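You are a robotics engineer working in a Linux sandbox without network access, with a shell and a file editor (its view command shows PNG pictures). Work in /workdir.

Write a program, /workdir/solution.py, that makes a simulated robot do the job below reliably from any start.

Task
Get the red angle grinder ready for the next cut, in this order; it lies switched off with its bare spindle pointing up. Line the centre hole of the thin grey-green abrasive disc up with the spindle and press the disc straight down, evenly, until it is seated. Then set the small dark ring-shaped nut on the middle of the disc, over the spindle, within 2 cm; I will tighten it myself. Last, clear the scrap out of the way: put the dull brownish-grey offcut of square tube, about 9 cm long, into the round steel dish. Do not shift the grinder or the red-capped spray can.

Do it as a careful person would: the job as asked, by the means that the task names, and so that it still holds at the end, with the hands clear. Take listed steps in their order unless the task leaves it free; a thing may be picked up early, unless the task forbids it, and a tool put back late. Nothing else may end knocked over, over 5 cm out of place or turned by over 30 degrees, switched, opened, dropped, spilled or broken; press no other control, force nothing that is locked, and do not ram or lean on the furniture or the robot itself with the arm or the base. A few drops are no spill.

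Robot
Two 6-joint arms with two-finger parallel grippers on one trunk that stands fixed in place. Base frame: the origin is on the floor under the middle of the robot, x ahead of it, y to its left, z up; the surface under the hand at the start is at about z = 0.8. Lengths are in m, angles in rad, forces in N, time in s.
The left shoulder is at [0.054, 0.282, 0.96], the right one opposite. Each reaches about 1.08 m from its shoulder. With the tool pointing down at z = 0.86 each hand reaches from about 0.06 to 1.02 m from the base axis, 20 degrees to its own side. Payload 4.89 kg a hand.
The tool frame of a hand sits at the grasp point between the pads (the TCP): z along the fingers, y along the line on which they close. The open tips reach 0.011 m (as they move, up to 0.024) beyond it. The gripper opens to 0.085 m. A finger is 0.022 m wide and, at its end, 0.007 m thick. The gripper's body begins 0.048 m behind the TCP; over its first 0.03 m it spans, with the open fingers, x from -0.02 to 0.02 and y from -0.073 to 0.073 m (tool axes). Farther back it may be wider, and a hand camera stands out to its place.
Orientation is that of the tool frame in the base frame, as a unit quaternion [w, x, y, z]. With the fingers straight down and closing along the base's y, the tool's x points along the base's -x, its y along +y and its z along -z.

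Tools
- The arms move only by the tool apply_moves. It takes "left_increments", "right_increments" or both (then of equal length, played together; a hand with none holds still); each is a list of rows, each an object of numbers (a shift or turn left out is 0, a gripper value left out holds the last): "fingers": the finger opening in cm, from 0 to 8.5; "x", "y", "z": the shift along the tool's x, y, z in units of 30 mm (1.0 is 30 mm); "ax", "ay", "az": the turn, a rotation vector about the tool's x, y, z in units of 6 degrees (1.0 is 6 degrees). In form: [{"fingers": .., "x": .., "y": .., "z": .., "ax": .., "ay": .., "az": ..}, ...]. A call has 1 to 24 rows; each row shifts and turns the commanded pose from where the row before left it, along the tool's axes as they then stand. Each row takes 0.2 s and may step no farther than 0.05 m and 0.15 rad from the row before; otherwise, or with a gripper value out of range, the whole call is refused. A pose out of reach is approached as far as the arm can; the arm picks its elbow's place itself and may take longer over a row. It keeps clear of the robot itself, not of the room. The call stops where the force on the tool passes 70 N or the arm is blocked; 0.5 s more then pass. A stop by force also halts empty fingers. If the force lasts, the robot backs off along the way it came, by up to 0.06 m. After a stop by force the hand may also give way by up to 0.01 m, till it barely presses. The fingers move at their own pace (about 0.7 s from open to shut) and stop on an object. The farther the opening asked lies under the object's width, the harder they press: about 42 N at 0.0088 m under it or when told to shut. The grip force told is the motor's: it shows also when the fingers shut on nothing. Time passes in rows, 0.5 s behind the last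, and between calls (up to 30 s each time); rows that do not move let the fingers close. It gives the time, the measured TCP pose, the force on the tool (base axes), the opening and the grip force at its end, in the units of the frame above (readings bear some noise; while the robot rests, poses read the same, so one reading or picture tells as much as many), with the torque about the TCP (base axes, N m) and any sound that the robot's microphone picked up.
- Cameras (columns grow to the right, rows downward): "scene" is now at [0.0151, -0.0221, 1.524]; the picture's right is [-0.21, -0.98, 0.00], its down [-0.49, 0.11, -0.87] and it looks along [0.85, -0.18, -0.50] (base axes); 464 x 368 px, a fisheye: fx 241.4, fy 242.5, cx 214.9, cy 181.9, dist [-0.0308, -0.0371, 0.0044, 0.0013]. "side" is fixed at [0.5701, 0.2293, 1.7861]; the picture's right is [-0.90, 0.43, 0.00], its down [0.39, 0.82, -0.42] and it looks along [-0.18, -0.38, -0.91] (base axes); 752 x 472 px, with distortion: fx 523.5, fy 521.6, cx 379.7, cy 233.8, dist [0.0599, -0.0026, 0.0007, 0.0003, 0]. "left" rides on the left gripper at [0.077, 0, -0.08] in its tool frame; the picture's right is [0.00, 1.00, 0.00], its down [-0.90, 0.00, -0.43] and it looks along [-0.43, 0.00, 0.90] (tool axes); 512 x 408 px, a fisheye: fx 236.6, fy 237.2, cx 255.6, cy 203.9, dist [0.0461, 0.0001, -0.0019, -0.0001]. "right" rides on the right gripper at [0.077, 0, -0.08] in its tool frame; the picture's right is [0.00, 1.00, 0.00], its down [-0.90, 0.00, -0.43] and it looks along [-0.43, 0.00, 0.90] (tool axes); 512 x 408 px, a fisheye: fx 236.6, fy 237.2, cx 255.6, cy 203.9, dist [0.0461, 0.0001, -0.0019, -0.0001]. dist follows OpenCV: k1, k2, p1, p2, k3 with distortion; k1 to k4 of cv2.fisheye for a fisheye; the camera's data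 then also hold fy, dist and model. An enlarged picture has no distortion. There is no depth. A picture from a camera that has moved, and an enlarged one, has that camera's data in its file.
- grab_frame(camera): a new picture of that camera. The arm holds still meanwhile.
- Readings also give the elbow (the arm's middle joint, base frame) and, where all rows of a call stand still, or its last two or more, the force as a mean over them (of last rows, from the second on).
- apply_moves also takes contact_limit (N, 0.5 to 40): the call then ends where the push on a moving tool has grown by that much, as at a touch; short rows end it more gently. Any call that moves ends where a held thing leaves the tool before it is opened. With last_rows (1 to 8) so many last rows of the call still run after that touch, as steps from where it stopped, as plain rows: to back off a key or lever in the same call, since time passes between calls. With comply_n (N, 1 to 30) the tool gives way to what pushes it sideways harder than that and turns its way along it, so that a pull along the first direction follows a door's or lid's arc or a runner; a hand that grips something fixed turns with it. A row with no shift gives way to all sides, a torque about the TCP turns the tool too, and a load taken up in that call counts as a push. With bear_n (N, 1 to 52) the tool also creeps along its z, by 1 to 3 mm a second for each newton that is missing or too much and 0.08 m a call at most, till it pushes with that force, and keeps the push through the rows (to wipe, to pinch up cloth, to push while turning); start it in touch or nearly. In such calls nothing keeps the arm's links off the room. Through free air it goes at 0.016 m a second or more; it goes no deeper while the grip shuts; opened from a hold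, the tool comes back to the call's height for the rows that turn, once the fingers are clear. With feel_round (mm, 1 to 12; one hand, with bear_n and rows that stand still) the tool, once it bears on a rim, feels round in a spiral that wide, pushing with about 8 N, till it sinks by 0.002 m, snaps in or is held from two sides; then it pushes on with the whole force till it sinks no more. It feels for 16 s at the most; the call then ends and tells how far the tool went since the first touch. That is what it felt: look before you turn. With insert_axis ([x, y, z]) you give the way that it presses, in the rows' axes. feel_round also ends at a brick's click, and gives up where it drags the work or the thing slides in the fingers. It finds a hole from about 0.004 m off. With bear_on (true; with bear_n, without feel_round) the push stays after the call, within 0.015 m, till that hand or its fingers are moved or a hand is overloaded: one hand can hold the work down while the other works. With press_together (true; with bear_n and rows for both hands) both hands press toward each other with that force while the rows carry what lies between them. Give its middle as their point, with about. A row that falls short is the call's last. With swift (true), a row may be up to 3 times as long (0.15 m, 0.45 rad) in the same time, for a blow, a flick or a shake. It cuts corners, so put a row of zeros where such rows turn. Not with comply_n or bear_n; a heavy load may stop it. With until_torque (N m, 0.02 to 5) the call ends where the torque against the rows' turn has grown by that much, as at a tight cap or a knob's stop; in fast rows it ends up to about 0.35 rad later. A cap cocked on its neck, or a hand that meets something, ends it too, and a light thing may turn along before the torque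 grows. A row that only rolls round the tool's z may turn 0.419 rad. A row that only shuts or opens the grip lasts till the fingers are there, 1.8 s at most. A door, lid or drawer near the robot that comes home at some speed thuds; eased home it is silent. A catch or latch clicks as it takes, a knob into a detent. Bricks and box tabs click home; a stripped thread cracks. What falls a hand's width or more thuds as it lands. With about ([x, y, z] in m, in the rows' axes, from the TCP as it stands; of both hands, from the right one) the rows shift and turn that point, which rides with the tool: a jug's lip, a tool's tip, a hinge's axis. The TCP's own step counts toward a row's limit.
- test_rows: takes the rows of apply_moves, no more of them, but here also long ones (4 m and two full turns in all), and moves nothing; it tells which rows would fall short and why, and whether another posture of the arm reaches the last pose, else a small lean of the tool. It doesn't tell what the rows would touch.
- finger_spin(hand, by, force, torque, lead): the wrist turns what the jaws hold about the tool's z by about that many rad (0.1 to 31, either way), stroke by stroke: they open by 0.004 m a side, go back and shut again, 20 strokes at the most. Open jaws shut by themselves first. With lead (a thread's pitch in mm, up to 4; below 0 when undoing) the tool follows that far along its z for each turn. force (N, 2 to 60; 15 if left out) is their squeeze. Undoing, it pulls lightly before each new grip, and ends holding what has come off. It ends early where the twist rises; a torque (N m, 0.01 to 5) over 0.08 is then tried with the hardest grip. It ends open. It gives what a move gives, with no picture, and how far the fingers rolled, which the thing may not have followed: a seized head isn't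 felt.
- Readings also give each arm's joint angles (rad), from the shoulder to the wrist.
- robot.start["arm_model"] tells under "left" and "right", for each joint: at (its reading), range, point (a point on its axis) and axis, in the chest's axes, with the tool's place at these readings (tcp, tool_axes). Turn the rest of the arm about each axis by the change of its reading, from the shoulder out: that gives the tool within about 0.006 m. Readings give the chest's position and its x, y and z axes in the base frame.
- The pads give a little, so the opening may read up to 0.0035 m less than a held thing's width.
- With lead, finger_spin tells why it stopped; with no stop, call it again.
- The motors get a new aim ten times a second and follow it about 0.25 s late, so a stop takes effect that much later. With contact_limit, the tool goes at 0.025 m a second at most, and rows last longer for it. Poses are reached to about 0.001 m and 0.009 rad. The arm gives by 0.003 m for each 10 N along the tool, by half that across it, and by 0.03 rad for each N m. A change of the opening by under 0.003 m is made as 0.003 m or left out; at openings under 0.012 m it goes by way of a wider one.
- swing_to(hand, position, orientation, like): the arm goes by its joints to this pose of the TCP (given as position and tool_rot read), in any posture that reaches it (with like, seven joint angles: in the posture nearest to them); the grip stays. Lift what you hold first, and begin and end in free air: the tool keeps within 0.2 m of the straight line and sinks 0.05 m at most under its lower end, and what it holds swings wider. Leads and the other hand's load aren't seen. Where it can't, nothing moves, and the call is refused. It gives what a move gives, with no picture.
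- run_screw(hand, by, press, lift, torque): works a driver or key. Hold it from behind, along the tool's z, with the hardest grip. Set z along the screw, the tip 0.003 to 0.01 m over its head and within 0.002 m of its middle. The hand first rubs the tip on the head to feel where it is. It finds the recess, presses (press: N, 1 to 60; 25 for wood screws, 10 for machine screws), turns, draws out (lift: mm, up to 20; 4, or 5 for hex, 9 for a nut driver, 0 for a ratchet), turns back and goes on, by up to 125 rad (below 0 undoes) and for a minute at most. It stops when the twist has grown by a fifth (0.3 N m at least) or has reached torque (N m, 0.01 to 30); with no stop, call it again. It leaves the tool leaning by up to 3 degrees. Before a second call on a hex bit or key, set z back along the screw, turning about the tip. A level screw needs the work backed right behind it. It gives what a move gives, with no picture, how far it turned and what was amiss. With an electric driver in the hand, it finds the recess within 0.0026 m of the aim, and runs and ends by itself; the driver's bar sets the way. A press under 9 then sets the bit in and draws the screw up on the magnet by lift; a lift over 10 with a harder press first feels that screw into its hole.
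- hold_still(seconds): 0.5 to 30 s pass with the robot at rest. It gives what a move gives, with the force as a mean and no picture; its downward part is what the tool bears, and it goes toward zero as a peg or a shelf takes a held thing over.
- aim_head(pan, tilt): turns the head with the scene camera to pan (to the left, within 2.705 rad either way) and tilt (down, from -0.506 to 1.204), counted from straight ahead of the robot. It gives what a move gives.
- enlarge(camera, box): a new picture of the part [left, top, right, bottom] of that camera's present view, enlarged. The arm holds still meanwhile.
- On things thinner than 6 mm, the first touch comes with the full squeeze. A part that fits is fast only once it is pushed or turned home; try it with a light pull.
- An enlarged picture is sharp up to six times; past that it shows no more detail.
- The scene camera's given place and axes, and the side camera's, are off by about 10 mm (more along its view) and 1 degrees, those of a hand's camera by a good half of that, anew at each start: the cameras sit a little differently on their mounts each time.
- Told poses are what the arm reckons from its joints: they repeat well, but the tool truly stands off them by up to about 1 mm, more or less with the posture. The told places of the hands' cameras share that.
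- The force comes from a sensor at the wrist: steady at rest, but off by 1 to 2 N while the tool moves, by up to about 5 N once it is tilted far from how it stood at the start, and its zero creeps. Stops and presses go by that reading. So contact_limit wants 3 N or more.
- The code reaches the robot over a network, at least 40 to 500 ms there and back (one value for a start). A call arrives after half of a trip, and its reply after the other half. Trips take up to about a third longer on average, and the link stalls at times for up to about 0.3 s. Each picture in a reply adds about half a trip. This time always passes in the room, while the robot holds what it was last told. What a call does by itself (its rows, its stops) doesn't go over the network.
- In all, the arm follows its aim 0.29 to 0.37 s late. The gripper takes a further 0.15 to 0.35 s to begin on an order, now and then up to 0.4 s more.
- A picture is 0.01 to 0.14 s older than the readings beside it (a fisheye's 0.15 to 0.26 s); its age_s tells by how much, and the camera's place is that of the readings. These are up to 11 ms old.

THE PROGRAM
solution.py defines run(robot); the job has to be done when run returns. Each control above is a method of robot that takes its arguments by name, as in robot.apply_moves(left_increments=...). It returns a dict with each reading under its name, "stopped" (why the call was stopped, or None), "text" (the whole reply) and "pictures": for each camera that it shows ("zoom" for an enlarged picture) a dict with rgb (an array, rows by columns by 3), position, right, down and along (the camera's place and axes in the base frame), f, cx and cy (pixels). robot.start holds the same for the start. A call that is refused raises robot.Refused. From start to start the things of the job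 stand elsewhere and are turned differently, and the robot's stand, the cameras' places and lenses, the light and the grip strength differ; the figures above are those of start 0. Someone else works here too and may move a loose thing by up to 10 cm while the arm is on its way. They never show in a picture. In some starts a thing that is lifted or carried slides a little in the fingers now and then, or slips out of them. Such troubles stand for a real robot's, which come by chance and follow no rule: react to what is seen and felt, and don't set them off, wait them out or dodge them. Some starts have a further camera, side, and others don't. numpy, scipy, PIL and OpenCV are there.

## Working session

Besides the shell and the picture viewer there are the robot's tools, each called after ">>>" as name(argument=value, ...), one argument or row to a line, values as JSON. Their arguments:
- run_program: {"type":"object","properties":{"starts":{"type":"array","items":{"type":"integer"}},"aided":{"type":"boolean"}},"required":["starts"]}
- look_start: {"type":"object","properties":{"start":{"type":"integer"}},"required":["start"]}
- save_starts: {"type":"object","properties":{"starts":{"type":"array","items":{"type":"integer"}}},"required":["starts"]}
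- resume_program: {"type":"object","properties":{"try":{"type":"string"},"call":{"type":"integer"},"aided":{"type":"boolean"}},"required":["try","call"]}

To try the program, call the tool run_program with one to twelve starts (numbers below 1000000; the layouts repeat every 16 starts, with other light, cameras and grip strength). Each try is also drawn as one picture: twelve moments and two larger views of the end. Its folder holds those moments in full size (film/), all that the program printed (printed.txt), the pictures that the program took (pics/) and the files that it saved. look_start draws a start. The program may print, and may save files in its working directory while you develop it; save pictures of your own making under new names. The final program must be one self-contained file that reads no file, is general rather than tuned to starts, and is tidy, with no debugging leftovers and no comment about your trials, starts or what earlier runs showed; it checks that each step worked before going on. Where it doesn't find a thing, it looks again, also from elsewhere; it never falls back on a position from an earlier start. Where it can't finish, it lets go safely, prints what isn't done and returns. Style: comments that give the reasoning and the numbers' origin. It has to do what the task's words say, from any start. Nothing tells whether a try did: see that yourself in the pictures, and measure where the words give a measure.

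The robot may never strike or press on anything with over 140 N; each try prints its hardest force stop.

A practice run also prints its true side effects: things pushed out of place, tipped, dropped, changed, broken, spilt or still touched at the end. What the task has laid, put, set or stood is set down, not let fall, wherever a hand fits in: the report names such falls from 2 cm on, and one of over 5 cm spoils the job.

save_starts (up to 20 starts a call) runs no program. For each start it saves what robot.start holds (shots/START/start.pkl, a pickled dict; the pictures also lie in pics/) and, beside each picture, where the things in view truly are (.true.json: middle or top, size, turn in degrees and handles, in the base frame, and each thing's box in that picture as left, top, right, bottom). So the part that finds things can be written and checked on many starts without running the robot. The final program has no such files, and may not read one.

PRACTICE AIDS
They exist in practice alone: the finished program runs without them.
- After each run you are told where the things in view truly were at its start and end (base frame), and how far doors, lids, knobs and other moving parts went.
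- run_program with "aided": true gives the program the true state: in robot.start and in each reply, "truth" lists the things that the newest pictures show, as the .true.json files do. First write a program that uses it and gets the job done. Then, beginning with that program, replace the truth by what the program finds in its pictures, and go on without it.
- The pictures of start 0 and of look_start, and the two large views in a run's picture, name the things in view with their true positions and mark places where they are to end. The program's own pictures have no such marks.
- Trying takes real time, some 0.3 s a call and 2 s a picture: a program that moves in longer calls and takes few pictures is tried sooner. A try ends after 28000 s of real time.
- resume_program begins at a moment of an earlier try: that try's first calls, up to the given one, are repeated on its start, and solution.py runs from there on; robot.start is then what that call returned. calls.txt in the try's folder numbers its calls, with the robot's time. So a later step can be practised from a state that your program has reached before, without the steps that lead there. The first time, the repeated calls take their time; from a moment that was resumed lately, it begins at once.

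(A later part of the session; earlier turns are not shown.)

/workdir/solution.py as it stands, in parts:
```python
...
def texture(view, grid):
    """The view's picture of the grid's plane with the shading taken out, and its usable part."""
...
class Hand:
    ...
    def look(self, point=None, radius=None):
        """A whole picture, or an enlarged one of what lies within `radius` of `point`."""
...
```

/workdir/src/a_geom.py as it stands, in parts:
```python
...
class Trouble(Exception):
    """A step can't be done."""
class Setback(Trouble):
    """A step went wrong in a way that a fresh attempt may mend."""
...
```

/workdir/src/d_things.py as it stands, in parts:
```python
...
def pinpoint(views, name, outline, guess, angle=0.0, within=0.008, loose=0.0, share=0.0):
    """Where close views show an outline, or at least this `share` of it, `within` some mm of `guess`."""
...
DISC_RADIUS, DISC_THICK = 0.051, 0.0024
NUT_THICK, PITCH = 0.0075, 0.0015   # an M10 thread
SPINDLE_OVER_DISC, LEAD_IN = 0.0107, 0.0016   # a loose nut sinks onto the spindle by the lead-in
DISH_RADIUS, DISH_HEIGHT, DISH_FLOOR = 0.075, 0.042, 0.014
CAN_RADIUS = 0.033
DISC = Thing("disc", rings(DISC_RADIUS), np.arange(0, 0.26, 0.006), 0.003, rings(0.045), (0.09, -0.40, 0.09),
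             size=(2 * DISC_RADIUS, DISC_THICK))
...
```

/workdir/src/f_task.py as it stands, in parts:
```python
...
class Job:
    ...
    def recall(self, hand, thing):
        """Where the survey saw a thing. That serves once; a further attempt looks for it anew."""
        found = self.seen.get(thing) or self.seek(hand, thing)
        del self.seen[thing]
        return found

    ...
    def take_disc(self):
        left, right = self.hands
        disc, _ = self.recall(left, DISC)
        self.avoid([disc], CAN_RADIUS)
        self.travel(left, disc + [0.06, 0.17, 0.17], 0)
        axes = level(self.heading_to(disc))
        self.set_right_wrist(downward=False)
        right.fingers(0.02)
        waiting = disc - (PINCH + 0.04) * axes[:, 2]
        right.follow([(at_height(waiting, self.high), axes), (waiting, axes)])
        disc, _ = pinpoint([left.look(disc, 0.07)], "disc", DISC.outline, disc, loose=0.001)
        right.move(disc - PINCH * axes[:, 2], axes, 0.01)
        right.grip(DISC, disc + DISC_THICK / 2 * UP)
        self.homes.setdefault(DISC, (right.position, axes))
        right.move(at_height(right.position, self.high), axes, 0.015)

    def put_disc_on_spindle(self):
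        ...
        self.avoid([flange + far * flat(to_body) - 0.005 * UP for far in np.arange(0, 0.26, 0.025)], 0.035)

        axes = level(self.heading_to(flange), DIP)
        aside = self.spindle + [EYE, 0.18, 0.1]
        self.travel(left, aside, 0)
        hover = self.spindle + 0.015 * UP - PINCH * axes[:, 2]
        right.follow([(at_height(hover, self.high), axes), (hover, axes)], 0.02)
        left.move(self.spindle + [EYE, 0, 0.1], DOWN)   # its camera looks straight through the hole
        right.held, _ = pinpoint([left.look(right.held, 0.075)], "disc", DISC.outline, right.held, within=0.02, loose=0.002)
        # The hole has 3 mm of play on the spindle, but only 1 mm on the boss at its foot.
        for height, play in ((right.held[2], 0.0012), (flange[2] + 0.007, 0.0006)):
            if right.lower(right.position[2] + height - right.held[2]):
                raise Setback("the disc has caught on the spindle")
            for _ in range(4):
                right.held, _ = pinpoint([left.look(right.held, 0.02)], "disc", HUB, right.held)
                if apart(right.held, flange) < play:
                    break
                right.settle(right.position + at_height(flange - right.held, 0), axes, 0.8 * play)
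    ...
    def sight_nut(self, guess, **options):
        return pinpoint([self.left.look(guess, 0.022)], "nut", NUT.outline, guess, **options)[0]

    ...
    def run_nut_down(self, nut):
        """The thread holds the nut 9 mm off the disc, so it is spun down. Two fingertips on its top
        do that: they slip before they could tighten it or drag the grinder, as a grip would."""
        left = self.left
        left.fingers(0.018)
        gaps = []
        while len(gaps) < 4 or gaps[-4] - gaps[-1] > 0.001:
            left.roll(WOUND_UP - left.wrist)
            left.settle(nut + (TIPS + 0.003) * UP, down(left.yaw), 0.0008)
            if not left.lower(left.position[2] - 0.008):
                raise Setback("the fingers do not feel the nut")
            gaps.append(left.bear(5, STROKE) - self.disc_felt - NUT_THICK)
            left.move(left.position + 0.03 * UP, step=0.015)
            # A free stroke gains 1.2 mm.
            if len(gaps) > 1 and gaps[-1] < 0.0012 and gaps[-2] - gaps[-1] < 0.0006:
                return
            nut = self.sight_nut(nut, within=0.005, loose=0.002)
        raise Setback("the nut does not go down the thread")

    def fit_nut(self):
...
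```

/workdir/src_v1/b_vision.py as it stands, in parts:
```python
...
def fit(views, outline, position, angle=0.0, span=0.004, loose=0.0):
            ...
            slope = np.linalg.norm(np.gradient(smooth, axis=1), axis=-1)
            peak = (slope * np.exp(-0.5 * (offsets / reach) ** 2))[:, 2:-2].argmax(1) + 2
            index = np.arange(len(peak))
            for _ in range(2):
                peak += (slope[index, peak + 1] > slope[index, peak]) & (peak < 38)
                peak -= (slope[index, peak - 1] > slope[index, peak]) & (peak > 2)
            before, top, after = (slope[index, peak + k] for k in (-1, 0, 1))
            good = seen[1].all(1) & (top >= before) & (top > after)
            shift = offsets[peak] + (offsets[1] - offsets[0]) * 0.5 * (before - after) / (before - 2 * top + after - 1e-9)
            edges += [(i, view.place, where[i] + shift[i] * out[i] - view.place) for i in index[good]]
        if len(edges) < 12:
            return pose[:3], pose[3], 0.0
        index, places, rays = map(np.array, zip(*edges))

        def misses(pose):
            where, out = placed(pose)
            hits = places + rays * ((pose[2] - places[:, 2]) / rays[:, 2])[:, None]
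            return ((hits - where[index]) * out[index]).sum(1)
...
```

```bash
cd /workdir && cat src/e_robot.py; cat dev/debug.py; cat dev/lg.sh; cat dev/stat.py; ls runs | tail -20
```

```text
STILL = [{}, {}]   # the arm follows up to 0.37 s late, and a picture is up to 0.26 s old
TIPS = 0.024       # how far nearly shut fingertips reach beyond the TCP
FINGER = 0.022     # a finger's width
GIVE = 0.0003      # how far the arm gives along the tool for each newton
EYE = 0.077        # how far the hand's camera stands off the tool's axis


class Link:
    """The robot's controls, with the newest readings and all sounds heard so far."""

    def __init__(self, robot):
        self.robot, self.state, self.sounds = robot, robot.start, []

    def do(self, control, **arguments):
        self.state = getattr(self.robot, control)(**arguments)
        self.sounds += [line for line in self.state["text"].splitlines() if line.startswith("heard")]
        return self.state["stopped"]

    def play(self, rows, **options):
        """Plays each hand's rows, however many. Gives why they were stopped, or None."""
        count = max(map(len, rows.values()))
        for first in range(0, count, 24):
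            parts = {hand.name + "_increments": (own + [{}] * count)[first:min(first + 24, count)]
                     for hand, own in rows.items()}
            stopped = self.do("apply_moves", **parts, **options)
            if stopped:
                return stopped
        return None


class Hand:
    def __init__(self, link, name):
        self.link, self.name, self.side = link, name, 1 if name == "left" else -1
        self.mount = np.zeros(6)
        self.shoulder = np.array([0.054, 0.282 * self.side, 0.96])
        self.load = None   # the thing that it holds
        self.in_hand = np.zeros(3)
        self.unloaded = 0.0   # the upward force that it reads in free air
        self.lens = View(link.robot.start["pictures"][name])
        self.lens_on_tool = self.axes.T @ (self.lens.place - self.position), self.axes.T @ self.lens.axes

    def reading(self, name):
        return np.array(self.link.state[f"{self.name}_{name}"], float)

    @property
    def position(self):
        return self.reading("position")

    @property
    def axes(self):
        return Rotation.from_quat(np.roll(self.reading("tool_rot"), -1)).as_matrix()

    @property
    def yaw(self):
        return np.arctan2(-self.axes[1, 0], -self.axes[0, 0])

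    @property
    def wrist(self):
        return self.reading("joint angles")[-1]

    @property
    def points_down(self):
        return self.axes[2, 2] < -0.7

    @property
    def held(self):
        """The middle of the top of what it holds; it rides with the hand."""
        return self.position + self.axes @ self.in_hand

    @held.setter
    def held(self, point):
        self.in_hand = self.axes.T @ (point - self.position)

    @property
    def tips(self):
        """The height of the fingertips' lowest edge; they draw back as the fingers open."""
        reach = np.interp(self.reading("opening"), [0.02, 0.032, 0.046, 0.085], [TIPS, 0.0234, 0.022, 0.011])
        return self.position[2] + reach * self.axes[2, 2] - FINGER / 2 * abs(self.axes[2, 0])

    def bearing(self, point):
        """The direction from the shoulder to `point`; a downward hand with that yaw has its wrist at zero."""
        return np.arctan2(*(point - self.shoulder)[1::-1])

    def rows(self, poses, step=0.04):
        """Rows from the present pose through `poses`, within the limits of a row."""
        rows, here, axes = [], self.position, self.axes
        for target, wanted in poses:
            shift, spin = target - here, Rotation.from_matrix(axes.T @ wanted).as_rotvec()
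            count = int(np.ceil(max(np.linalg.norm(shift) / step, np.linalg.norm(spin) / 0.14, 1)))
            for _ in range(count):
                values = np.r_[axes.T @ shift / 0.03, spin / np.radians(6)] / count
                rows.append(dict(zip(("x", "y", "z", "ax", "ay", "az"), values.tolist())))
                axes = axes @ turn(spin / count)
            here = target
        return rows

    def play(self, rows, **options):
        stopped = self.link.play({self: rows}, **options)
        if self.load and not self.holds(self.load):
            name, self.load = self.load.name, None
            raise Setback(f"the {name} has slipped out of the fingers")
        return stopped

    def follow(self, poses, step=0.04, **options):
        stopped = self.play(self.rows(poses, step) + STILL, **options)
        if stopped or np.linalg.norm(self.position - poses[-1][0]) > 0.015:
            raise Setback(f"the {self.name} hand {'was stopped' if stopped else 'fell short'} on its way")

    def move(self, position, axes=None, step=0.04):
        self.follow([(np.array(position), self.axes if axes is None else axes)], step)

    def settle(self, position, axes, within):
        """The arm ignores shifts under about 1 mm and lands some 0.4 mm off at random, so it hops
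        out and back till it lands well. Shrinking corrections average the random part out."""
        for hop in range(1, 9):
            miss = position - self.position
            if np.hypot(*miss[:2]) < within and abs(miss[2]) < 0.001:
                return
            aim = self.position + miss / hop
            self.follow([(aim + [0, 0.002, 0.003], axes), (aim, axes)], 0.005, contact_limit=6)

    def roll(self, angle):
        """Turns the wrist's last joint by `angle`; its sense is opposite to the tool's z."""
        count = int(np.ceil(abs(angle) / 0.4))
        if count:
            self.play([{"az": float(-angle / count / np.radians(6))}] * count)

    def feel(self, position, axes=None, limit=3, step=0.00105):
        """Toward `position` in short rows; True if a push of `limit` ended it."""
        rows = self.rows([(position, self.axes if axes is None else axes)], step)
        return bool(self.play(rows + STILL, contact_limit=limit))

    def lower(self, z, **options):
        self.unloaded = self.reading("contact_force")[2]
        return z < self.position[2] - 0.001 and self.feel(at_height(self.position, z), **options)

    def bear(self, force, rows=(), **options):
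        """Pushes down with `force` through the rows. Gives the height of what the tips bear on."""
        # The push goes by the sensor, whose zero is some newtons off in a tilted hand. Where the
        # wanted reading is thus below zero, it is asked for as a push the other way.
        wanted = self.unloaded + force
        way = self.axes.T @ (-UP if wanted >= 0 else UP)
        self.play(STILL + list(rows) + STILL, bear_n=float(max(abs(wanted), 1)), insert_axis=way.tolist(), **options)
        return self.tips + GIVE * (self.reading("contact_force")[2] - self.unloaded)

    def fingers(self, opening):
        self.load = None
        self.play([{"fingers": 100 * opening}])

    def holds(self, thing):
        """The pads give by up to 3.5 mm; under 1 mm the fingers are empty."""
        return self.reading("opening") > max(thing.width - 0.0035, 0.001)

    def grip(self, thing, top):
        """9 mm under the width gives the full squeeze, which none of these things minds."""
        self.fingers(max(thing.width - 0.009, 0))
        if not self.holds(thing) or self.reading("opening") > thing.width + 0.002:
            raise Setback(f"the fingers did not get hold of the {thing.name}")
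        self.load, self.held = thing, top

    def lower_sight(self, by):
        """Makes the camera see all things lower `by` so much."""
        self.mount = self.mount + np.r_[self.lens_on_tool[1].T @ [0, 0, by], 0, 0, 0]

    def swing(self, position, axes, like):
        orientation = np.roll(Rotation.from_matrix(axes).as_quat(), 1)
        if self.link.do("swing_to", hand=self.name, position=list(map(float, position)),
                        orientation=orientation.tolist(), like=list(map(float, like))):
            raise Trouble(f"the {self.name} arm was stopped in its swing")

    def look(self, point=None, radius=None):
        """A whole picture, or an enlarged one of what lies within `radius` of `point`."""
        if point is None:
            return View(self.link.robot.grab_frame(camera=self.name)["pictures"][self.name], self.mount)
        self.lens.told = self.position + self.axes @ self.lens_on_tool[0], self.axes @ self.lens_on_tool[1]
        self.lens.remount(self.mount)
        # 43 pixels either way is the sixfold enlargement, the most that is sharp.
        half = np.clip(self.lens.focal[0] * radius / np.linalg.norm(point - self.lens.place), 43, 150)
        middle = np.clip(self.lens.pixels(point), half, np.array(self.lens.rgb.shape[1::-1]) - half - 1)
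        box = [int(value) for value in np.r_[middle - half, middle + half]]
        return View(self.link.robot.enlarge(camera=self.name, box=box)["pictures"]["zoom"], self.mount)


# ---- development logging ----
import sys as _sys, pickle as _pickle, traceback as _tb, time as _time
np.set_printoptions(precision=4, suppress=True, linewidth=250)
_LOG = open('log.txt', 'w'); _N = [0]; _TRUTH = {}; _CALL = [0]
def _who():
    f = _sys._getframe(2); names = []
    while f:
        if f.f_code.co_name == 'run': break
        if isinstance(f.f_locals.get('self'), Job): names.append('%s:%d' % (f.f_code.co_name, f.f_lineno))
        f = f.f_back
    return names[0] if names else ''
def _note(*a): print(*a, file=_LOG, flush=True)
_do = Link.do
def _do2(self, control, **k):
    r = _do(self, control, **k); s = self.state; _CALL[0] += 1
    hands = [h for h in ('left', 'right') if h + '_increments' in k or k.get('hand') == h]
    opts = {a: round(b, 1) for a, b in k.items() if not a.endswith('increments') and a not in ('position', 'orientation', 'like', 'hand', 'insert_axis')}
    heard = [l for l in s['text'].splitlines() if l.startswith('heard')]
    for h in hands[:1] if len(hands) == 1 else []:
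        _note('#%d %.1f %s %s n%d' % (_CALL[0], s['t'], _who(), h[0].upper(), len(k.get(h + '_increments', []))), s[h + '_position'], 'F', s[h + '_contact_force'], 'op', s[h + '_opening'], 'J56', s[h + '_joint angles'][5:], opts or '', (r or '')[:90], heard or '', *(['RF', s['right_contact_force'][2], s['right_position'][2]] if 'bear_n' in k else []))
    return r
Link.do = _do2
class _Spy:
    def __init__(self, robot): self._r = robot
    def __getattr__(self, n):
        f = getattr(self._r, n)
        if n not in ('grab_frame', 'enlarge'): return f
        def g(**k):
            r = f(**k); _CALL[0] += 1
            for t in r.get('truth', []): _TRUTH[t['name']] = t
            return r
        return g
_look = Hand.look
def _look2(self, point=None, radius=None):
    v = _look(self, point, radius); v.n = _N[0]; _N[0] += 1
    _pickle.dump({'picture': v.picture, 'mount': self.mount, 'truth': dict(_TRUTH), 'who': _who(), 'tool': (self.position, self.axes), 'point': point}, open('v%03d.pkl' % v.n, 'wb'))
    
    return v
Hand.look = _look2
_NAMES = {'disc': 'spare abrasive disc', 'nut': 'knurled flange nut', 'spindle': 'grinder spindle', 'offcut': 'dull tube offcut', 'dish': 'steel parts dish'}
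def _true(name):
    t = _TRUTH.get(_NAMES.get(name))
    return '' if not t else 'TRUE %s %s' % (t['centre'], t.get('tilt', t.get('axis')))
_LAST = {}
_search = search
def search(*a, **k):
    r = _search(*a, **k); _LAST['scores'] = np.round([x[0] for x in r[:3]], 2); return r
_fit = fit
def fit(*a, **k):
    r = _fit(*a, **k); _LAST['share'] = round(r[2], 2); return r
_pinpoint = pinpoint
def pinpoint(views, name, outline, position, *a, **k):
    r = None
    try:
        r = _pinpoint(views, name, outline, position, *a, **k); return r
    finally:
        _note('  PIN', _who(), name, [v.n for v in views], 'guess', position, '->', r and r[0], r and round(np.degrees(r[1])), _LAST.get('scores', [0])[:1], _LAST.get('share'), _true(name))
_find = Thing.find
def _find2(self, views, centre, half, *a):
    r = _find(self, views, centre, half, *a)
    _note('  FIND', self.name, [v.n for v in views], '->', r and r[0], r and round(np.degrees(r[1])), _LAST.get('scores'), _LAST.get('share'), _true(self.name)); return r
Thing.find = _find2
_nod = Job.nut_on_disc
def _nod2(self):
    r = _nod(self); _note('  NOD', r, 'hub', self.hub, _LAST.get('scores'), _true('nut')); return r
Job.nut_on_disc = _nod2
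_calibrate = calibrate
def calibrate(*a):
    r = _calibrate(*a); _note('  CAL', r); return r
_init = Trouble.__init__
def _init2(self, *a):
    _init(self, *a); _note('!! TROUBLE', _who(), *a)
Trouble.__init__ = _init2
_run = run
def run(robot):
    try:
        _run(_Spy(robot))
    except Exception:
        _note(_tb.format_exc()); print(_tb.format_exc()[-600:])
#!/bin/sh
# lg.sh RUN FROM_PATTERN TO_PATTERN
sed -n "/$2/,/${3:-NEVER}/p" /workdir/runs/$1*/log.txt | sed -e 's/stopped in row \([0-9]*\) ([a-z]* hand): /STOP\1 /' -e 's/the force on the tool changed by as much as was asked; the/touch/' -e 's/ J56 \[[^]]*\]//' -e 's/, / /g' -e 's/  */ /g' -e "s/{'contact_limit': \(.\)}/cl\1/" -e 's/guess \[[^]]*\] //'| cut -c1-170
import re,glob,sys,collections,numpy as np
D=collections.defaultdict(list)
for r in sys.argv[1:]:
  for f in glob.glob(f'/workdir/runs/{r}*/log.txt'):
    seen=collections.Counter()
    for l in open(f):
        m=re.match(r'  PIN (\w+):(\d+) (\w+) .*\[([\d.]+) *\] ([\d.]+)( TRUE.*)?\s*$',l)
        if m and 'None None' not in l: D[(m[1],m[3])].append((float(m[4]),float(m[5])))
for k,v in sorted(D.items()):
    v=np.array(v); print(k,len(v),'score',np.sort(v[:,0])[:5],np.median(v[:,0]),'share',np.sort(v[:,1])[:5],np.median(v[:,1]))
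028_start0
028_start2
028_start3
028_start4
029_start0
029_start10
029_start5
029_start8
030_start0
030_start11
030_start5
030_start8
031_start20
031_start21
031_start22
031_start23
031_start24
031_start25
031_start26
031_start27
```

```bash
cd /workdir && sh dev/lg.sh 031_start27 'start_nut' 'clear_offcut' | head -130
```

```text
#88 175.6 start_nut:935 L n4 [0.4565 0.1803 0.9332] F [-0.2 0.2 -0.1] op 0.0319 
#90 178.2 start_nut:935 L n4 [0.481 0.2111 0.933] F [-0.2 0.1 0.3] op 0.0317 
 PIN start_nut:937 disc [29 30] -> [0.4907 0.1745 0.8792] 0 [0.66] 0.6 TRUE [0.492 0.175 0.877] 0
#92 180.8 start_nut:939 L n7 [0.4913 0.175 0.9174] F [-0.1 0.0 -0.4] op 0.0317 
 PIN sight_nut:922 nut [31] -> [0.4894 0.1752 0.9011] -11 [0.45] 0.92 TRUE [0.492 0.175 0.898] 0
#94 182.8 start_nut:943 L n4 [0.493 0.1744 0.9168] F [-0.1 0.3 -0.1] op 0.0317 cl6 
#95 184.7 start_nut:944 L n18 [0.493 0.1742 0.9128] F [0.2 0.4 0.3] op 0.0317 cl3 STOP6 touch c 
#96 189.3 start_nut:947 L n18 [0.4928 0.1745 0.9101] F [1.2 -0.6 2.5] op 0.0317 {'bear_n': 2.9} RF 4.5 0.8899
 PIN sight_nut:922 nut [32] -> [0.4912 0.1732 0.8939] -2 [0.42] 0.88 TRUE [0.492 0.174 0.89] 0
#98 191.1 fit_nut:985 L n1 [0.4925 0.1745 0.909] F [0.0 0.3 0.5] op 0.0405 
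#99 192.8 fit_nut:986 L n4 [0.4928 0.1745 0.9242] F [0.4 0.1 -0.2] op 0.0405 
#100 194.2 run_nut_down:959 L n1 [0.4928 0.1745 0.9242] F [-0.1 -0.2 -0.3] op 0.0185 
#101 197.7 run_nut_down:962 L n13 [0.493 0.1743 0.9245] F [0.6 0.2 0.1] op 0.0185 
#102 199.3 run_nut_down:963 L n4 [0.4911 0.1735 0.9207] F [0.1 0.5 0.3] op 0.0185 cl6 
#103 201.2 run_nut_down:964 L n10 [0.4911 0.1735 0.9185] F [0.4 0.0 0.6] op 0.0185 cl3 STOP6 touch c 
#104 205.8 run_nut_down:966 L n18 [0.4906 0.1738 0.9173] F [-1.0 1.5 5.6] op 0.0187 {'bear_n': 5.3} RF 4.9 0.8892
#105 207.6 run_nut_down:967 L n5 [0.4904 0.1734 0.9458] F [-0.1 0.0 -0.2] op 0.0185 
 PIN sight_nut:922 nut [33] -> [0.4919 0.1721 0.8938] 0 [0.5] 0.91 TRUE [0.492 0.173 0.889] 1
#107 211.4 run_nut_down:962 L n13 [0.4909 0.173 0.9454] F [-0.2 0.1 0.3] op 0.0185 
#108 213.8 run_nut_down:963 L n8 [0.4916 0.1731 0.9206] F [0.1 0.0 0.5] op 0.0185 cl6 
#109 215.5 run_nut_down:963 L n4 [0.4923 0.1722 0.9211] F [-0.4 0.4 0.7] op 0.0185 cl6 
#110 217.6 run_nut_down:964 L n10 [0.4917 0.1721 0.9174] F [0.3 -0.1 0.5] op 0.0185 cl3 STOP7 touch c 
#111 222.2 run_nut_down:966 L n18 [0.492 0.1724 0.9163] F [-2.0 0.6 5.4] op 0.0187 {'bear_n': 5.7} RF 5.0 0.8892
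#112 224.0 run_nut_down:967 L n5 [0.4919 0.1724 0.9438] F [0.0 0.2 0.5] op 0.0185 
 PIN sight_nut:922 nut [34] -> [0.4918 0.1723 0.8926] 0 [0.47] 0.87 TRUE [0.492 0.173 0.888] 2
#114 227.8 run_nut_down:962 L n13 [0.4919 0.1724 0.9439] F [0.0 0.0 0.3] op 0.0185 
#115 230.2 run_nut_down:963 L n8 [0.4922 0.1725 0.9195] F [0.2 -0.1 1.0] op 0.0185 cl6 
#116 232.1 run_nut_down:964 L n10 [0.4921 0.1722 0.9165] F [0.1 0.3 1.0] op 0.0185 cl3 STOP6 touch c 
#117 236.7 run_nut_down:966 L n18 [0.4914 0.1726 0.9153] F [-0.8 0.7 5.1] op 0.0185 {'bear_n': 6.0} RF 4.9 0.8892
#118 238.6 run_nut_down:967 L n5 [0.4918 0.1719 0.9426] F [0.1 0.3 0.6] op 0.0185 
 PIN sight_nut:922 nut [35] -> [0.4915 0.1716 0.8912] 0 [0.48] 0.82 TRUE [0.492 0.173 0.886] 2
#120 242.3 run_nut_down:962 L n13 [0.4915 0.1719 0.9428] F [0.4 -0.4 0.3] op 0.0185 
#121 244.8 run_nut_down:963 L n8 [0.4923 0.1723 0.9181] F [-0.2 0.2 0.9] op 0.0185 cl6 
#122 246.4 run_nut_down:963 L n4 [0.4917 0.1719 0.9183] F [0.0 0.3 0.6] op 0.0185 cl6 
#123 248.5 run_nut_down:964 L n10 [0.4916 0.1717 0.9152] F [0.4 0.3 0.7] op 0.0185 cl3 STOP7 touch c 
#124 253.1 run_nut_down:966 L n18 [0.4916 0.1721 0.914] F [-1.5 2.7 5.2] op 0.0187 {'bear_n': 5.6} RF 5.0 0.8892
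#125 255.0 run_nut_down:967 L n5 [0.4914 0.1722 0.9419] F [0.2 0.3 -0.3] op 0.0185 
 PIN sight_nut:922 nut [36] -> [0.4916 0.1715 0.8897] 0 [0.42] 0.88 TRUE [0.493 0.173 0.885] 2
#127 258.8 run_nut_down:962 L n13 [0.4918 0.1722 0.9421] F [-0.4 0.6 -0.4] op 0.0185 
#128 261.2 run_nut_down:963 L n8 [0.492 0.1713 0.9167] F [0.2 0.4 0.4] op 0.0185 cl6 
#129 262.9 run_nut_down:964 L n10 [0.4922 0.1713 0.914] F [0.1 0.2 0.7] op 0.0185 cl3 STOP5 touch c 
#130 267.6 run_nut_down:966 L n18 [0.4911 0.1718 0.9128] F [-0.3 1.1 3.4] op 0.0185 {'bear_n': 5.4} RF 4.9 0.8892
#131 269.4 run_nut_down:967 L n5 [0.4908 0.1716 0.9411] F [0.2 0.2 -0.1] op 0.0185 
 PIN sight_nut:922 nut [37] -> [0.4915 0.1714 0.8882] 0 [0.44] 0.93 TRUE [0.493 0.172 0.884] 2
#133 273.2 run_nut_down:962 L n13 [0.4911 0.1716 0.9414] F [-0.3 0.1 0.3] op 0.0185 
#134 275.6 run_nut_down:963 L n8 [0.4919 0.1713 0.9154] F [-0.2 0.5 0.8] op 0.0185 cl6 
#135 277.3 run_nut_down:964 L n10 [0.4921 0.1715 0.9131] F [0.2 0.2 0.8] op 0.0185 cl3 STOP5 touch c 
#136 281.9 run_nut_down:966 L n18 [0.4913 0.172 0.9117] F [-1.4 1.8 5.5] op 0.0187 {'bear_n': 5.8} RF 4.7 0.8892
#137 283.7 run_nut_down:967 L n5 [0.4919 0.1714 0.939] F [-0.1 0.2 0.0] op 0.0185 
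 PIN sight_nut:922 nut [38] -> [0.4921 0.1712 0.8877] 0 [0.45] 0.81 TRUE [0.493 0.172 0.883] 2
#139 287.5 run_nut_down:962 L n13 [0.4921 0.1714 0.9394] F [-0.3 0.4 0.2] op 0.0185 
#140 289.9 run_nut_down:963 L n8 [0.4918 0.1715 0.9152] F [0.2 0.2 0.7] op 0.0185 cl6 
#141 292.0 run_nut_down:964 L n10 [0.4919 0.1714 0.9118] F [-0.1 0.4 0.2] op 0.0185 cl3 STOP7 touch c 
#142 296.6 run_nut_down:966 L n18 [0.4909 0.1716 0.9106] F [-2.6 -0.1 6.2] op 0.0187 {'bear_n': 5.7} RF 4.7 0.8893
#143 298.4 run_nut_down:967 L n5 [0.4911 0.1718 0.9384] F [0.1 0.4 -0.3] op 0.0185 
 PIN sight_nut:922 nut [39] -> [0.4921 0.1709 0.8866] 6 [0.39] 0.83 TRUE [0.493 0.172 0.882] 2
#145 302.2 run_nut_down:962 L n13 [0.491 0.1717 0.9384] F [-0.3 0.5 0.6] op 0.0185 
#146 304.6 run_nut_down:963 L n8 [0.4923 0.1708 0.9135] F [0.3 0.4 0.7] op 0.0185 cl6 
#147 306.3 run_nut_down:964 L n10 [0.4923 0.1707 0.9107] F [0.2 0.1 0.4] op 0.0185 cl3 STOP5 touch c 
#148 311.0 run_nut_down:966 L n18 [0.4918 0.1706 0.9107] F [-3.7 0.1 7.5] op 0.0187 {'bear_n': 5.7} RF 4.5 0.8892
#149 312.9 run_nut_down:967 L n5 [0.4921 0.1709 0.9395] F [-0.1 0.4 -0.2] op 0.0185 
 PIN sight_nut:922 nut [40] -> [0.4921 0.1705 0.8864] 3 [0.39] 0.82 TRUE [0.493 0.171 0.882] 2
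!! TROUBLE run_nut_down:972 the nut does not go down the thread
#151 314.6 withdraw:1040 L n1 [0.492 0.1708 0.9395] F [0.2 0.2 -0.1] op 0.0405 
#152 316.7 rise:688 L n6 [0.4917 0.1707 1.085] F [0.3 0.2 0.0] op 0.0405 
#153 322.4 travel:698 L n24 [0.5196 0.3001 1.1151] F [0.4 0.1 0.3] op 0.0405 
#154 325.0 withdraw:1043 R n9 [0.4691 0.0836 0.8931] F [1.0 0.9 1.0] op 0.0 
#155 327.3 rise:688 R n7 [0.4688 0.0827 1.0853] F [0.7 0.3 0.2] op 0.0 
#156 330.5 park:706 R n12 [0.5205 -0.3 1.1142] F [0.8 1.3 0.8] op 0.0 
#157 333.2 travel:698 L n9 [0.5689 0.2465 0.9793] F [0.1 0.3 0.8] op 0.0405 
#159 335.9 travel:698 L n8 [0.57 0.1064 0.979] F [0.3 0.4 0.8] op 0.0405 
#161 338.3 travel:698 L n6 [0.5689 0.1762 0.9789] F [0.6 0.3 0.2] op 0.0405 
 PIN nut_on_disc:885 disc [41 42 43] -> [0.4929 0.1729 0.8781] 0 [0.79] 0.65 TRUE [0.493 0.172 0.877] 2
 NOD [0.4927 0.1721 0.8869] hub [0.4929 0.1729 0.8781] [0.66 0.19 0.16] TRUE [0.493 0.172 0.882] 2
#163 341.2 travel:698 L n7 [0.4925 0.1726 0.9257] F [0.1 0.0 0.7] op 0.0405 
#164 342.3 brake:912 R n1 [0.5204 -0.2999 1.1143] F [0.9 1.0 1.2] op 0.0 
#165 346.4 brake:915 R n16 [0.462 0.0509 0.9113] F [1.2 0.6 0.8] op 0.0 
#166 349.4 brake:916 R n11 [0.4779 0.109 0.8986] F [0.9 0.8 1.4] op 0.0 
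#167 352.4 brake:917 R n18 [0.4777 0.1098 0.8891] F [1.1 0.3 2.1] op 0.0 cl3 STOP11 touch 
#168 354.1 brake:919 R n4 [0.4778 0.1097 0.889] F [0.6 0.2 4.6] op 0.0 {'bear_n': 3.9 'bear_on': 1} RF 4.6 0.889
#169 355.5 run_nut_down:959 L n1 [0.4924 0.1726 0.9259] F [0.1 0.0 0.6] op 0.0185 
#170 357.8 run_nut_down:962 L n7 [0.4922 0.1726 0.926] F [0.2 0.0 0.8] op 0.0185 
#171 359.6 run_nut_down:963 L n5 [0.4927 0.1725 0.9141] F [0.2 0.8 0.4] op 0.0185 cl6 
#172 361.5 run_nut_down:964 L n10 [0.4928 0.1728 0.9109] F [0.1 0.3 0.8] op 0.0185 cl3 STOP6 touch c 
#173 366.1 run_nut_down:966 L n18 [0.4925 0.1726 0.9106] F [-2.7 0.5 4.9] op 0.0187 {'bear_n': 5.4} RF 2.2 0.8893
#174 367.9 run_nut_down:967 L n5 [0.4923 0.1725 0.9393] F [0.4 0.2 0.6] op 0.0185 
 PIN sight_nut:922 nut [44] -> [0.4923 0.1704 0.8864] 6 [0.43] 0.85 TRUE [0.493 0.172 0.882] 1
#176 371.7 run_nut_down:962 L n13 [0.4928 0.1723 0.9396] F [0.3 0.0 0.2] op 0.0185 
#177 374.1 run_nut_down:963 L n8 [0.4928 0.1707 0.9133] F [0.0 0.5 0.8] op 0.0185 cl6 
#178 376.1 run_nut_down:964 L n10 [0.4927 0.1705 0.9107] F [-0.2 0.3 0.9] op 0.0185 cl3 STOP6 touch c 
#179 380.6 run_nut_down:966 L n18 [0.4919 0.1705 0.9104] F [-3.0 -0.1 4.5] op 0.0187 {'bear_n': 5.8} RF 3.9 0.889
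#180 382.5 run_nut_down:967 L n5 [0.4921 0.1707 0.9392] F [0.0 0.2 0.0] op 0.0185 
#181 384.2 withdraw:1040 L n1 [0.4921 0.1707 0.9392] F [-0.4 0.3 0.0] op 0.0405 
#182 386.2 rise:688 L n6 [0.4919 0.1703 1.0859] F [0.0 -0.3 0.5] op 0.0405 
#183 391.9 travel:698 L n24 [0.5197 0.2993 1.1151] F [-0.3 -0.2 0.4] op 0.0405 
#184 394.5 withdraw:1043 R n9 [0.4707 0.0806 0.8918] F [1.0 1.2 0.8] op 0.0 
#185 396.8 rise:688 R n7 [0.4705 0.0798 1.0851] F [0.9 0.2 0.3] op 0.0 
#186 400.0 park:706 R n12 [0.5209 -0.2997 1.1147] F [0.4 1.7 0.8] op 0.0 
#187 402.7 travel:698 L n9 [0.5695 0.247 0.9795] F [0.4 -0.3 0.4] op 0.0405 
#189 405.4 travel:698 L n8 [0.5694 0.1057 0.979] F [0.0 0.5 0.2] op 0.0405 
#191 407.7 travel:698 L n6 [0.5687 0.1764 0.979] F [0.1 -0.2 0.5] op 0.0405 
 PIN nut_on_disc:885 disc [45 46 47] -> [0.4931 0.1729 0.8781] 0 [0.79] 0.63 TRUE [0.493 0.172 0.877] 2
 NOD [0.493 0.1725 0.8866] hub [0.4931 0.1729 0.8781] [0.63 0.2 0.16] TRUE [0.493 0.172 0.882] 2
#193 410.2 rise:688 L n5 [0.5684 0.1771 1.0852] F [0.1 0.1 0.0] op 0.0405 
#194 412.7 travel:698 L n8 [0.5194 0.2994 1.1149] F [0.2 0.1 0.4] op 0.0405 
#195 414.5 set_right_wrist:712 R n5 [0.55 -0.2805 1.2209] F [0.6 1.1 0.4] op 0.0 
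#196 417.9 set_right_wrist:714 R n0 [0.5502 -0.2807 1.2212] F [0.6 0.4 -0.1] op 0.0 
#197 420.4 seek:655 R n8 [0.409 -0.1398 1.0996] F [1.3 0.3 0.0] op 0.0 
#199 422.5 seek:655 R n5 [0.4995 -0.2001 1.1004] F [0.9 0.5 -0.3] op 0.0 
#201 424.6 seek:655 R n5 [0.4089 -0.2594 1.0998] F [1.3 0.7 -0.4] op 0.0 
 FIND dish [48 49 50] -> [ 0.3791 -0.2005 0.8423] -10 [0.67 0.22 0.22] 0.54 TRUE [0.38 -0.2 0.821] 0
#203 427.9 seek:655 R n10 [0.4287 0.0375 1.1005] F [1.1 0.0 -0.2] op 0.0 
#205 430.0 seek:655 R n5 [0.5195 -0.023 1.1003] F [0.4 0.5 -0.4] op 0.0 
#207 432.1 seek:655 R n5 [0.4283 -0.0829 1.1005] F [1.2 0.9 -0.1] op 0.0 
 FIND offcut [51 52 53] -> [ 0.3992 -0.0236 0.8201] 90 [0.82 0.53 0.47] 0.49 TRUE [0.4 -0.014 0.81] 0
#209 435.8 pick:750 R n1 [0.4284 -0.0828 1.1005] F [1.2 0.9 -0.5] op 0.0361 
#210 440.6 travel:698 R n20 [0.3994 -0.0142 0.9239] F [0.7 0.5 -0.1] op 0.0361 
 PIN pick:757 offcut [54] -> [ 0.3988 -0.0256 0.8201] 90 [0.66] 0.67 TRUE [0.4 -0.014 0.81] 0
#212 444.6 pick:758 R n14 [0.4 -0.0149 0.8639] F [1.1 0.4 0.1] op 0.0361 cl7 
 PIN pick:757 offcut [55] -> [ 0.3989 -0.0256 0.8201] 90 [0.65] 0.64 TRUE [0.4 -0.014 0.81] 0
#214 446.8 pick:758 R n5 [0.399 -0.0151 0.852] F [1.0 0.5 0.1] op 0.0361 cl7 
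#215 452.5 pick:761 R n24 [0.3986 -0.0152 0.8284] F [1.1 0.3 0.4] op 0.0361 cl3 
#216 454.9 pick:761 R n13 [0.3986 -0.0152 0.8226] F [1.1 0.4 0.9] op 0.0361 cl3 STOP9 touch 
#217 456.4 pick:772 R n3 [0.3996 -0.0148 0.8235] F [1.3 0.7 -0.1] op 0.0361 
#218 457.9 pick:773 R n1 [0.3995 -0.0148 0.8237] F [0.7 0.8 0.8] op 0.022 
#219 461.5 travel:698 R n14 [0.3785 -0.2009 0.9056] F [1.2 1.1 -0.9] op 0.022 
 PIN clear_offcut:1018 dish [56] -> [ 0.3789 -0.2015 0.8423] 0 [0.45] 0.61 TRUE [0.38 -0.2 0.821] 0
```

```bash
cd /workdir && for s in 23 22; do echo == $s; sh dev/lg.sh 031_start$s 'start_nut' 'clear_offcut' | grep -E "bear_n|TROUBLE|NOD|PIN sight" | head -50; done
```

```text
== 23
 PIN sight_nut:922 nut [31] -> [0.4428 0.1732 0.9018] 9 [0.46] 0.92 TRUE [0.445 0.173 0.898] 1
#95 183.5 start_nut:947 L n18 [0.4428 0.1744 0.9096] F [-3.5 -2.5 2.8] op 0.032 {'bear_n': 2.8} RF 3.2 0.8909
 PIN sight_nut:922 nut [32] -> [0.4431 0.1741 0.8933] 1 [0.41] 0.93 TRUE [0.444 0.175 0.89] 0
#103 199.4 run_nut_down:966 L n18 [0.4429 0.174 0.9165] F [-3.5 0.6 5.9] op 0.0184 {'bear_n': 5.3} RF 3.0 0.8906
 PIN sight_nut:922 nut [33] -> [0.4438 0.1739 0.8936] 0 [0.5] 0.98 TRUE [0.444 0.174 0.889] 0
#109 213.6 run_nut_down:966 L n18 [0.444 0.1741 0.9154] F [-0.9 0.1 5.8] op 0.018 {'bear_n': 5.5} RF 3.3 0.8906
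 PIN sight_nut:922 nut [34] -> [0.4442 0.1737 0.8926] 0 [0.47] 0.94 TRUE [0.444 0.174 0.888] 0
#115 227.7 run_nut_down:966 L n18 [0.4438 0.1741 0.9141] F [-0.6 -0.3 5.0] op 0.018 {'bear_n': 5.5} RF 2.3 0.8905
 PIN sight_nut:922 nut [35] -> [0.4441 0.1738 0.8914] 0 [0.47] 0.88 TRUE [0.444 0.174 0.886] 0
#121 241.9 run_nut_down:966 L n18 [0.4436 0.1739 0.913] F [-1.3 0.0 6.5] op 0.018 {'bear_n': 5.1} RF 3.2 0.8902
 PIN sight_nut:922 nut [36] -> [0.444 0.1732 0.8902] 0 [0.43] 0.94 TRUE [0.444 0.174 0.885] 1
#127 256.0 run_nut_down:966 L n18 [0.4441 0.1733 0.9121] F [-0.6 -0.3 2.5] op 0.018 {'bear_n': 5.1} RF 3.9 0.8905
 PIN sight_nut:922 nut [37] -> [0.4442 0.1739 0.8888] 0 [0.46] 0.95 TRUE [0.444 0.174 0.884] 0
#134 271.7 run_nut_down:966 L n18 [0.4439 0.1738 0.9107] F [-3.0 0.4 5.5] op 0.018 {'bear_n': 5.2} RF 2.7 0.8904
 NOD [0.4436 0.1735 0.8878] hub [0.4437 0.1742 0.8777] [0.68 0.19 0.16] TRUE [0.444 0.173 0.883] 2
== 22
 PIN sight_nut:922 nut [36] -> [0.4887 0.1744 0.8986] -7 [0.42] 0.87 TRUE [0.49 0.175 0.896] 0
#111 254.3 start_nut:947 L n18 [0.4923 0.1736 0.909] F [-0.2 -1.3 2.6] op 0.0313 {'bear_n': 2.6} RF 1.4 0.8899
 PIN sight_nut:922 nut [37] -> [0.4918 0.1728 0.8927] 0 [0.39] 0.89 TRUE [0.492 0.174 0.89] 1
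#119 273.0 run_nut_down:966 L n18 [0.4917 0.1728 0.9161] F [-0.5 -1.0 5.6] op 0.0176 {'bear_n': 5.5} RF 2.9 0.8897
 PIN sight_nut:922 nut [38] -> [0.4917 0.1723 0.8918] 0 [0.44] 0.93 TRUE [0.492 0.173 0.889] 1
#126 290.7 run_nut_down:966 L n18 [0.4921 0.1724 0.9151] F [-2.5 0.1 4.6] op 0.0181 {'bear_n': 4.7} RF 1.7 0.8897
 PIN sight_nut:922 nut [39] -> [0.4919 0.1728 0.8906] 0 [0.43] 0.9 TRUE [0.492 0.174 0.888] 1
#132 307.1 run_nut_down:966 L n18 [0.4919 0.1727 0.9137] F [-2.6 -1.1 4.4] op 0.0181 {'bear_n': 5.3} RF 1.4 0.89
 PIN sight_nut:922 nut [40] -> [0.4916 0.1724 0.8891] 0 [0.42] 0.86 TRUE [0.492 0.174 0.887] 2
#138 323.3 run_nut_down:966 L n18 [0.4916 0.1721 0.9128] F [-2.5 -0.4 4.9] op 0.0181 {'bear_n': 5.1} RF 3.1 0.8894
 PIN sight_nut:922 nut [41] -> [0.4914 0.1726 0.8881] 0 [0.42] 0.95 TRUE [0.492 0.174 0.885] 2
#145 341.1 run_nut_down:966 L n18 [0.4914 0.1726 0.9117] F [-1.5 0.3 4.4] op 0.0181 {'bear_n': 5.1} RF 0.7 0.8893
 PIN sight_nut:922 nut [42] -> [0.4917 0.1727 0.887 ] 0 [0.39] 0.77 TRUE [0.492 0.174 0.884] 2
#151 357.2 run_nut_down:966 L n18 [0.4914 0.1729 0.9102] F [-1.1 -0.2 4.8] op 0.0181 {'bear_n': 4.7} RF 0.6 0.8894
 PIN sight_nut:922 nut [43] -> [0.492 0.1727 0.886 ] 0 [0.4] 0.84 TRUE [0.492 0.174 0.883] 2
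#157 373.7 run_nut_down:966 L n18 [0.4917 0.1723 0.9092] F [-0.9 -0.4 5.7] op 0.0181 {'bear_n': 5.0} RF 2.8 0.8892
 PIN sight_nut:922 nut [44] -> [0.4919 0.173 0.8849] 0 [0.36] 0.81 TRUE [0.492 0.174 0.882] 2
#163 390.2 run_nut_down:966 L n18 [0.4927 0.1734 0.9092] F [-0.1 -1.8 3.8] op 0.0176 {'bear_n': 5.3} RF 2.5 0.8894
 PIN sight_nut:922 nut [45] -> [0.4919 0.1736 0.8849] 0 [0.38] 0.8 TRUE [0.492 0.175 0.882] 1
#169 406.3 run_nut_down:966 L n18 [0.4916 0.1735 0.9092] F [-2.3 -0.9 5.9] op 0.0181 {'bear_n': 4.8} RF 2.8 0.8892
 NOD [0.4919 0.1751 0.8853] hub [0.4919 0.1753 0.877 ] [0.63 0.19 0.14] TRUE [0.492 0.175 0.882] 2
```

```bash
cd /workdir && cat > dev/gaps.py <<'EOF'
import re,glob,sys,numpy as np
for r in sys.argv[1:]:
  for f in sorted(glob.glob(f'/workdir/runs/{r}*/log.txt')):
    rows=[]
    for l in open(f):
        m=re.match(r'#(\d+) [\d.]+ (\w+):\d+ ([LR]) n\d+ \[([^\]]*)\] F \[([^\]]*)\] op ([\d.]+)',l)
        if m and m[3]=='L':
            rows.append((m[2],np.array(m[4].replace(',',' ').split(),float),np.array(m[5].replace(',',' ').split(),float),float(m[6]),'bear_n' in l,'contact_limit\': 3' in l or 'contact_limit\': 4' in l))
    felt=None; out=[]; unl=0
    for i,(w,p,F,op,b,cl) in enumerate(rows):
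        if cl and not rows[i-1][5]: unl=rows[i-1][2][2]
        if b:
            h=p[2]-np.interp(op,[0.02,0.032,0.046,0.085],[0.024,0.0234,0.022,0.011])+0.0003*(F[2]-unl)
            if w=='press_disc': felt=h
            if w=='run_nut_down' and felt: out.append(h-felt-0.0075)
    print(f.split('/')[-2], np.round(np.array(out)*1000,1))
EOF
python3 dev/gaps.py 024 025 026 027 031 2>&1 | head -50
```

```text
024_start0 [6.8 6.  4.5 3.4 2.  1.4 0.4 0.7]
024_start1 [ 6.6  5.3  4.5  3.6  2.5  1.1  0.1 -0.4]
024_start2 [6.5 6.1 4.7 3.8 2.6 1.5 0.1 0.6]
024_start3 [6.9 5.  4.4 3.2 2.2 1.6 0.5 0.3]
025_start1 [7.5 5.5 4.4 3.8 2.2 1.6 0.5 0.8]
025_start10 [ 7.   5.3  4.2  2.5  2.1  1.1 -0.4 -0.2]
025_start11 [6.7 6.  5.1 3.4 2.  1.  0.6]
025_start12 [7.  6.  4.7 3.8 2.1 0.5 0.7]
025_start13 [ 6.5  5.2  4.   2.7  1.7  0.9 -0.4 -0.4]
025_start14 [-0.3  0.2]
025_start4 [5.8 4.9 3.3 2.4 0.4 0.5]
025_start5 [7.  5.5 4.5 2.5 2.1 0.9 0.5]
025_start6 [7.5 6.2 5.1 4.2 2.6 1.  0.6]
025_start7 []
025_start8 [7.  5.8 4.5 3.3 2.1 1.2 0.4 1. ]
025_start9 [ 6.8  6.1  4.6  3.5  2.2  1.4  0.1 -0.2]
026_start9 []
027_start6 [7.3 5.9 5.  3.4 2.5 1.5 0.6 0. ]
027_start7 [6.  4.6 4.2 2.5 1.2 0.2 0. ]
027_start9 [6.9 6.  4.8 3.7 2.9 1.7 0.8 0.4]
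031_start20 [5.9 5.  3.9 2.6 1.4 0.2 0. ]
031_start21 [6.6 6.5 4.9 3.8 2.9 1.3 0.  0.9]
031_start22 [ 7.   5.9  4.3  3.6  2.3  1.1  0.3 -0.4  0.4]
031_start23 [6.9 5.7 4.2 3.7 1.6 1. ]
031_start24 [ 6.8  5.6  4.6  3.2  2.1  1.1 -0.  -0.3]
031_start25 [ 6.4  5.9  4.5  3.7  2.4  1.  -0.1 -0. ]
031_start26 [7.2 6.1 4.2 3.4 2.6 0.8 0.6]
031_start27 [7.4 6.2 5.  3.9 2.2 1.6 0.7 1.2 0.4 0. ]
```

```bash
cd /workdir && cp -r src src_v2 && python3 - <<'EOF'
import re
def sub(f, a, b):
    s = open(f).read()
    assert s.count(a) == 1, (f, a, s.count(a))
    open(f, 'w').write(s.replace(a, b))

sub('src/a_geom.py', 'import re\n', '''"""Gets the angle grinder ready: disc on the spindle, nut on the disc, offcut into the dish.

All seeing is done with the two hand cameras, which are first calibrated on the bench's texture.
Things are found by their outlines and tones, and measured again from close by just before they
are needed. The right hand, held level, takes the disc by its rim and lowers it over the spindle
while the left camera looks through the hole. The left fingertips press the disc home, and the
left hand sets the nut on. The right hand lays the offcut into the dish. Each step checks itself
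by sight, touch or sound, and is begun afresh when a thing has moved or slipped.

Lengths are in m and angles in rad; points are in the base frame. `axes` is a matrix whose
columns are the tool's x, y and z. The position of a thing is the middle of its top.
"""
import re
''')
sub('src/d_things.py', '''NUT_THICK, PITCH = 0.0075, 0.0015   # an M10 thread
SPINDLE_OVER_DISC, LEAD_IN = 0.0107, 0.0016   # a loose nut sinks onto the spindle by the lead-in
''', '''NUT_THICK = 0.0075
SPINDLE_OVER_DISC = 0.0107   # how far the spindle stands out of the seated disc
''')
sub('src/b_vision.py', '''            shift = offsets[peak] + (offsets[1] - offsets[0]) * 0.5 * (before - after) / (before - 2 * top + after - 1e-9)
''', '''            vertex = 0.5 * (before - after) / (before - 2 * top + after - 1e-9)   # of a parabola through the three
            shift = offsets[peak] + vertex * (offsets[1] - offsets[0])
''')
sub('src/f_task.py', '''        right.held, _ = pinpoint([left.look(right.held, 0.075)], "disc", DISC.outline, right.held, within=0.02, loose=0.002)
''', '''        view = left.look(right.held, 0.075)
        right.held, _ = pinpoint([view], "disc", DISC.outline, right.held, within=0.02, loose=0.002)
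''')
sub('src/f_task.py', '''            # A free stroke gains 1.2 mm.
            if len(gaps) > 1 and gaps[-1] < 0.0012 and gaps[-2] - gaps[-1] < 0.0006:
                return
            nut = self.sight_nut(nut, within=0.005, loose=0.002)
        raise Setback("the nut does not go down the thread")
''', '''            # At a pitch of 1.5 mm a stroke gains 1.2 mm, so the one that follows a gap under 1 mm closes it.
            if len(gaps) > 1 and gaps[-2] < 0.001:
                return
            nut = self.sight_nut(nut, within=0.005, loose=0.002)
        if gaps[-1] > 0.002:   # more than the error of two felt heights
            raise Setback("the nut does not go down the thread")
''')
sub('src/f_task.py', '''        disc, _ = self.recall(left, DISC)
''', '''        disc, _ = self.recall(left, DISC)
        if disc[2] < self.bench + 0.06:
            raise Trouble("the disc lies too low for a finger to get under it")
''')
EOF
./build.sh final; awk 'length > 120 {print FILENAME": "FNR": "length}' solution.py
python3 - <<'EOF'
import ast,re,collections
s=open('/workdir/solution.py').read()
t=ast.parse(s)
names=set()
for n in ast.walk(t):
    if isinstance(n,(ast.FunctionDef,ast.ClassDef)): names.add(n.name)
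    if isinstance(n,ast.Name) and isinstance(n.ctx,ast.Store): names.add(n.id)
    if isinstance(n,ast.Attribute) and isinstance(n.ctx,ast.Store): names.add(n.attr)
    if isinstance(n,ast.arg): names.add(n.arg)
loads=collections.Counter()
for n in ast.walk(t):
    if isinstance(n,ast.Name) and isinstance(n.ctx,ast.Load): loads[n.id]+=1
    if isinstance(n,ast.Attribute) and isinstance(n.ctx,ast.Load): loads[n.attr]+=1
print([n for n in names if not loads[n]])
# unused locals per function
for f in ast.walk(t):
    if isinstance(f,ast.FunctionDef):
        st={n.id for n in ast.walk(f) if isinstance(n,ast.Name) and isinstance(n.ctx,ast.Store)}|{a.arg for a in f.args.args}
        ld={n.id for n in ast.walk(f) if isinstance(n,ast.Name) and isinstance(n.ctx,ast.Load)}
        u=st-ld-{'_','self'}
        if u: print(f.name,u)
EOF
grep -h "FIND disc" runs/031*/log.txt | head -10
```

```text
1095 solution.py
['__init__', '_', 'run']
find {'then', 'earlier'}
  FIND disc [0, 1, 2, 3] -> [ 0.6202 -0.1009  0.9991] 4 [0.73 0.39 0.32] 0.49 TRUE [0.62, -0.1, 1.0] 0
  FIND disc [0, 1, 2, 3] -> [ 0.7207 -0.1008  1.0005] 2 [0.59 0.4  0.34] 0.45 TRUE [0.72, -0.1, 1.0] 0
  FIND disc [0, 1, 2, 3] -> [ 0.6691 -0.0998  0.9999] 2 [0.65 0.38 0.33] 0.48 TRUE [0.67, -0.1, 1.0] 0
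  FIND disc [0, 1, 2, 3] -> [ 0.6195 -0.0999  0.9995] 2 [0.72 0.41 0.34] 0.49 TRUE [0.62, -0.1, 1.0] 0
  FIND disc [0, 1, 2, 3] -> [ 0.7196 -0.1001  1.    ] 0 [0.61 0.39 0.33] 0.44 TRUE [0.72, -0.1, 1.0] 0
  FIND disc [0, 1, 2, 3] -> [ 0.6703 -0.1004  0.9995] 4 [0.64 0.39 0.34] 0.48 TRUE [0.67, -0.1, 1.0] 0
  FIND disc [0, 1, 2, 3] -> [ 0.6199 -0.0998  0.9995] 4 [0.73 0.41 0.33] 0.53 TRUE [0.62, -0.1, 1.0] 0
  FIND disc [0, 1, 2, 3] -> [ 0.6693 -0.1002  1.0002] -1 [0.65 0.39 0.33] 0.51 TRUE [0.67, -0.1, 1.0] 0
```

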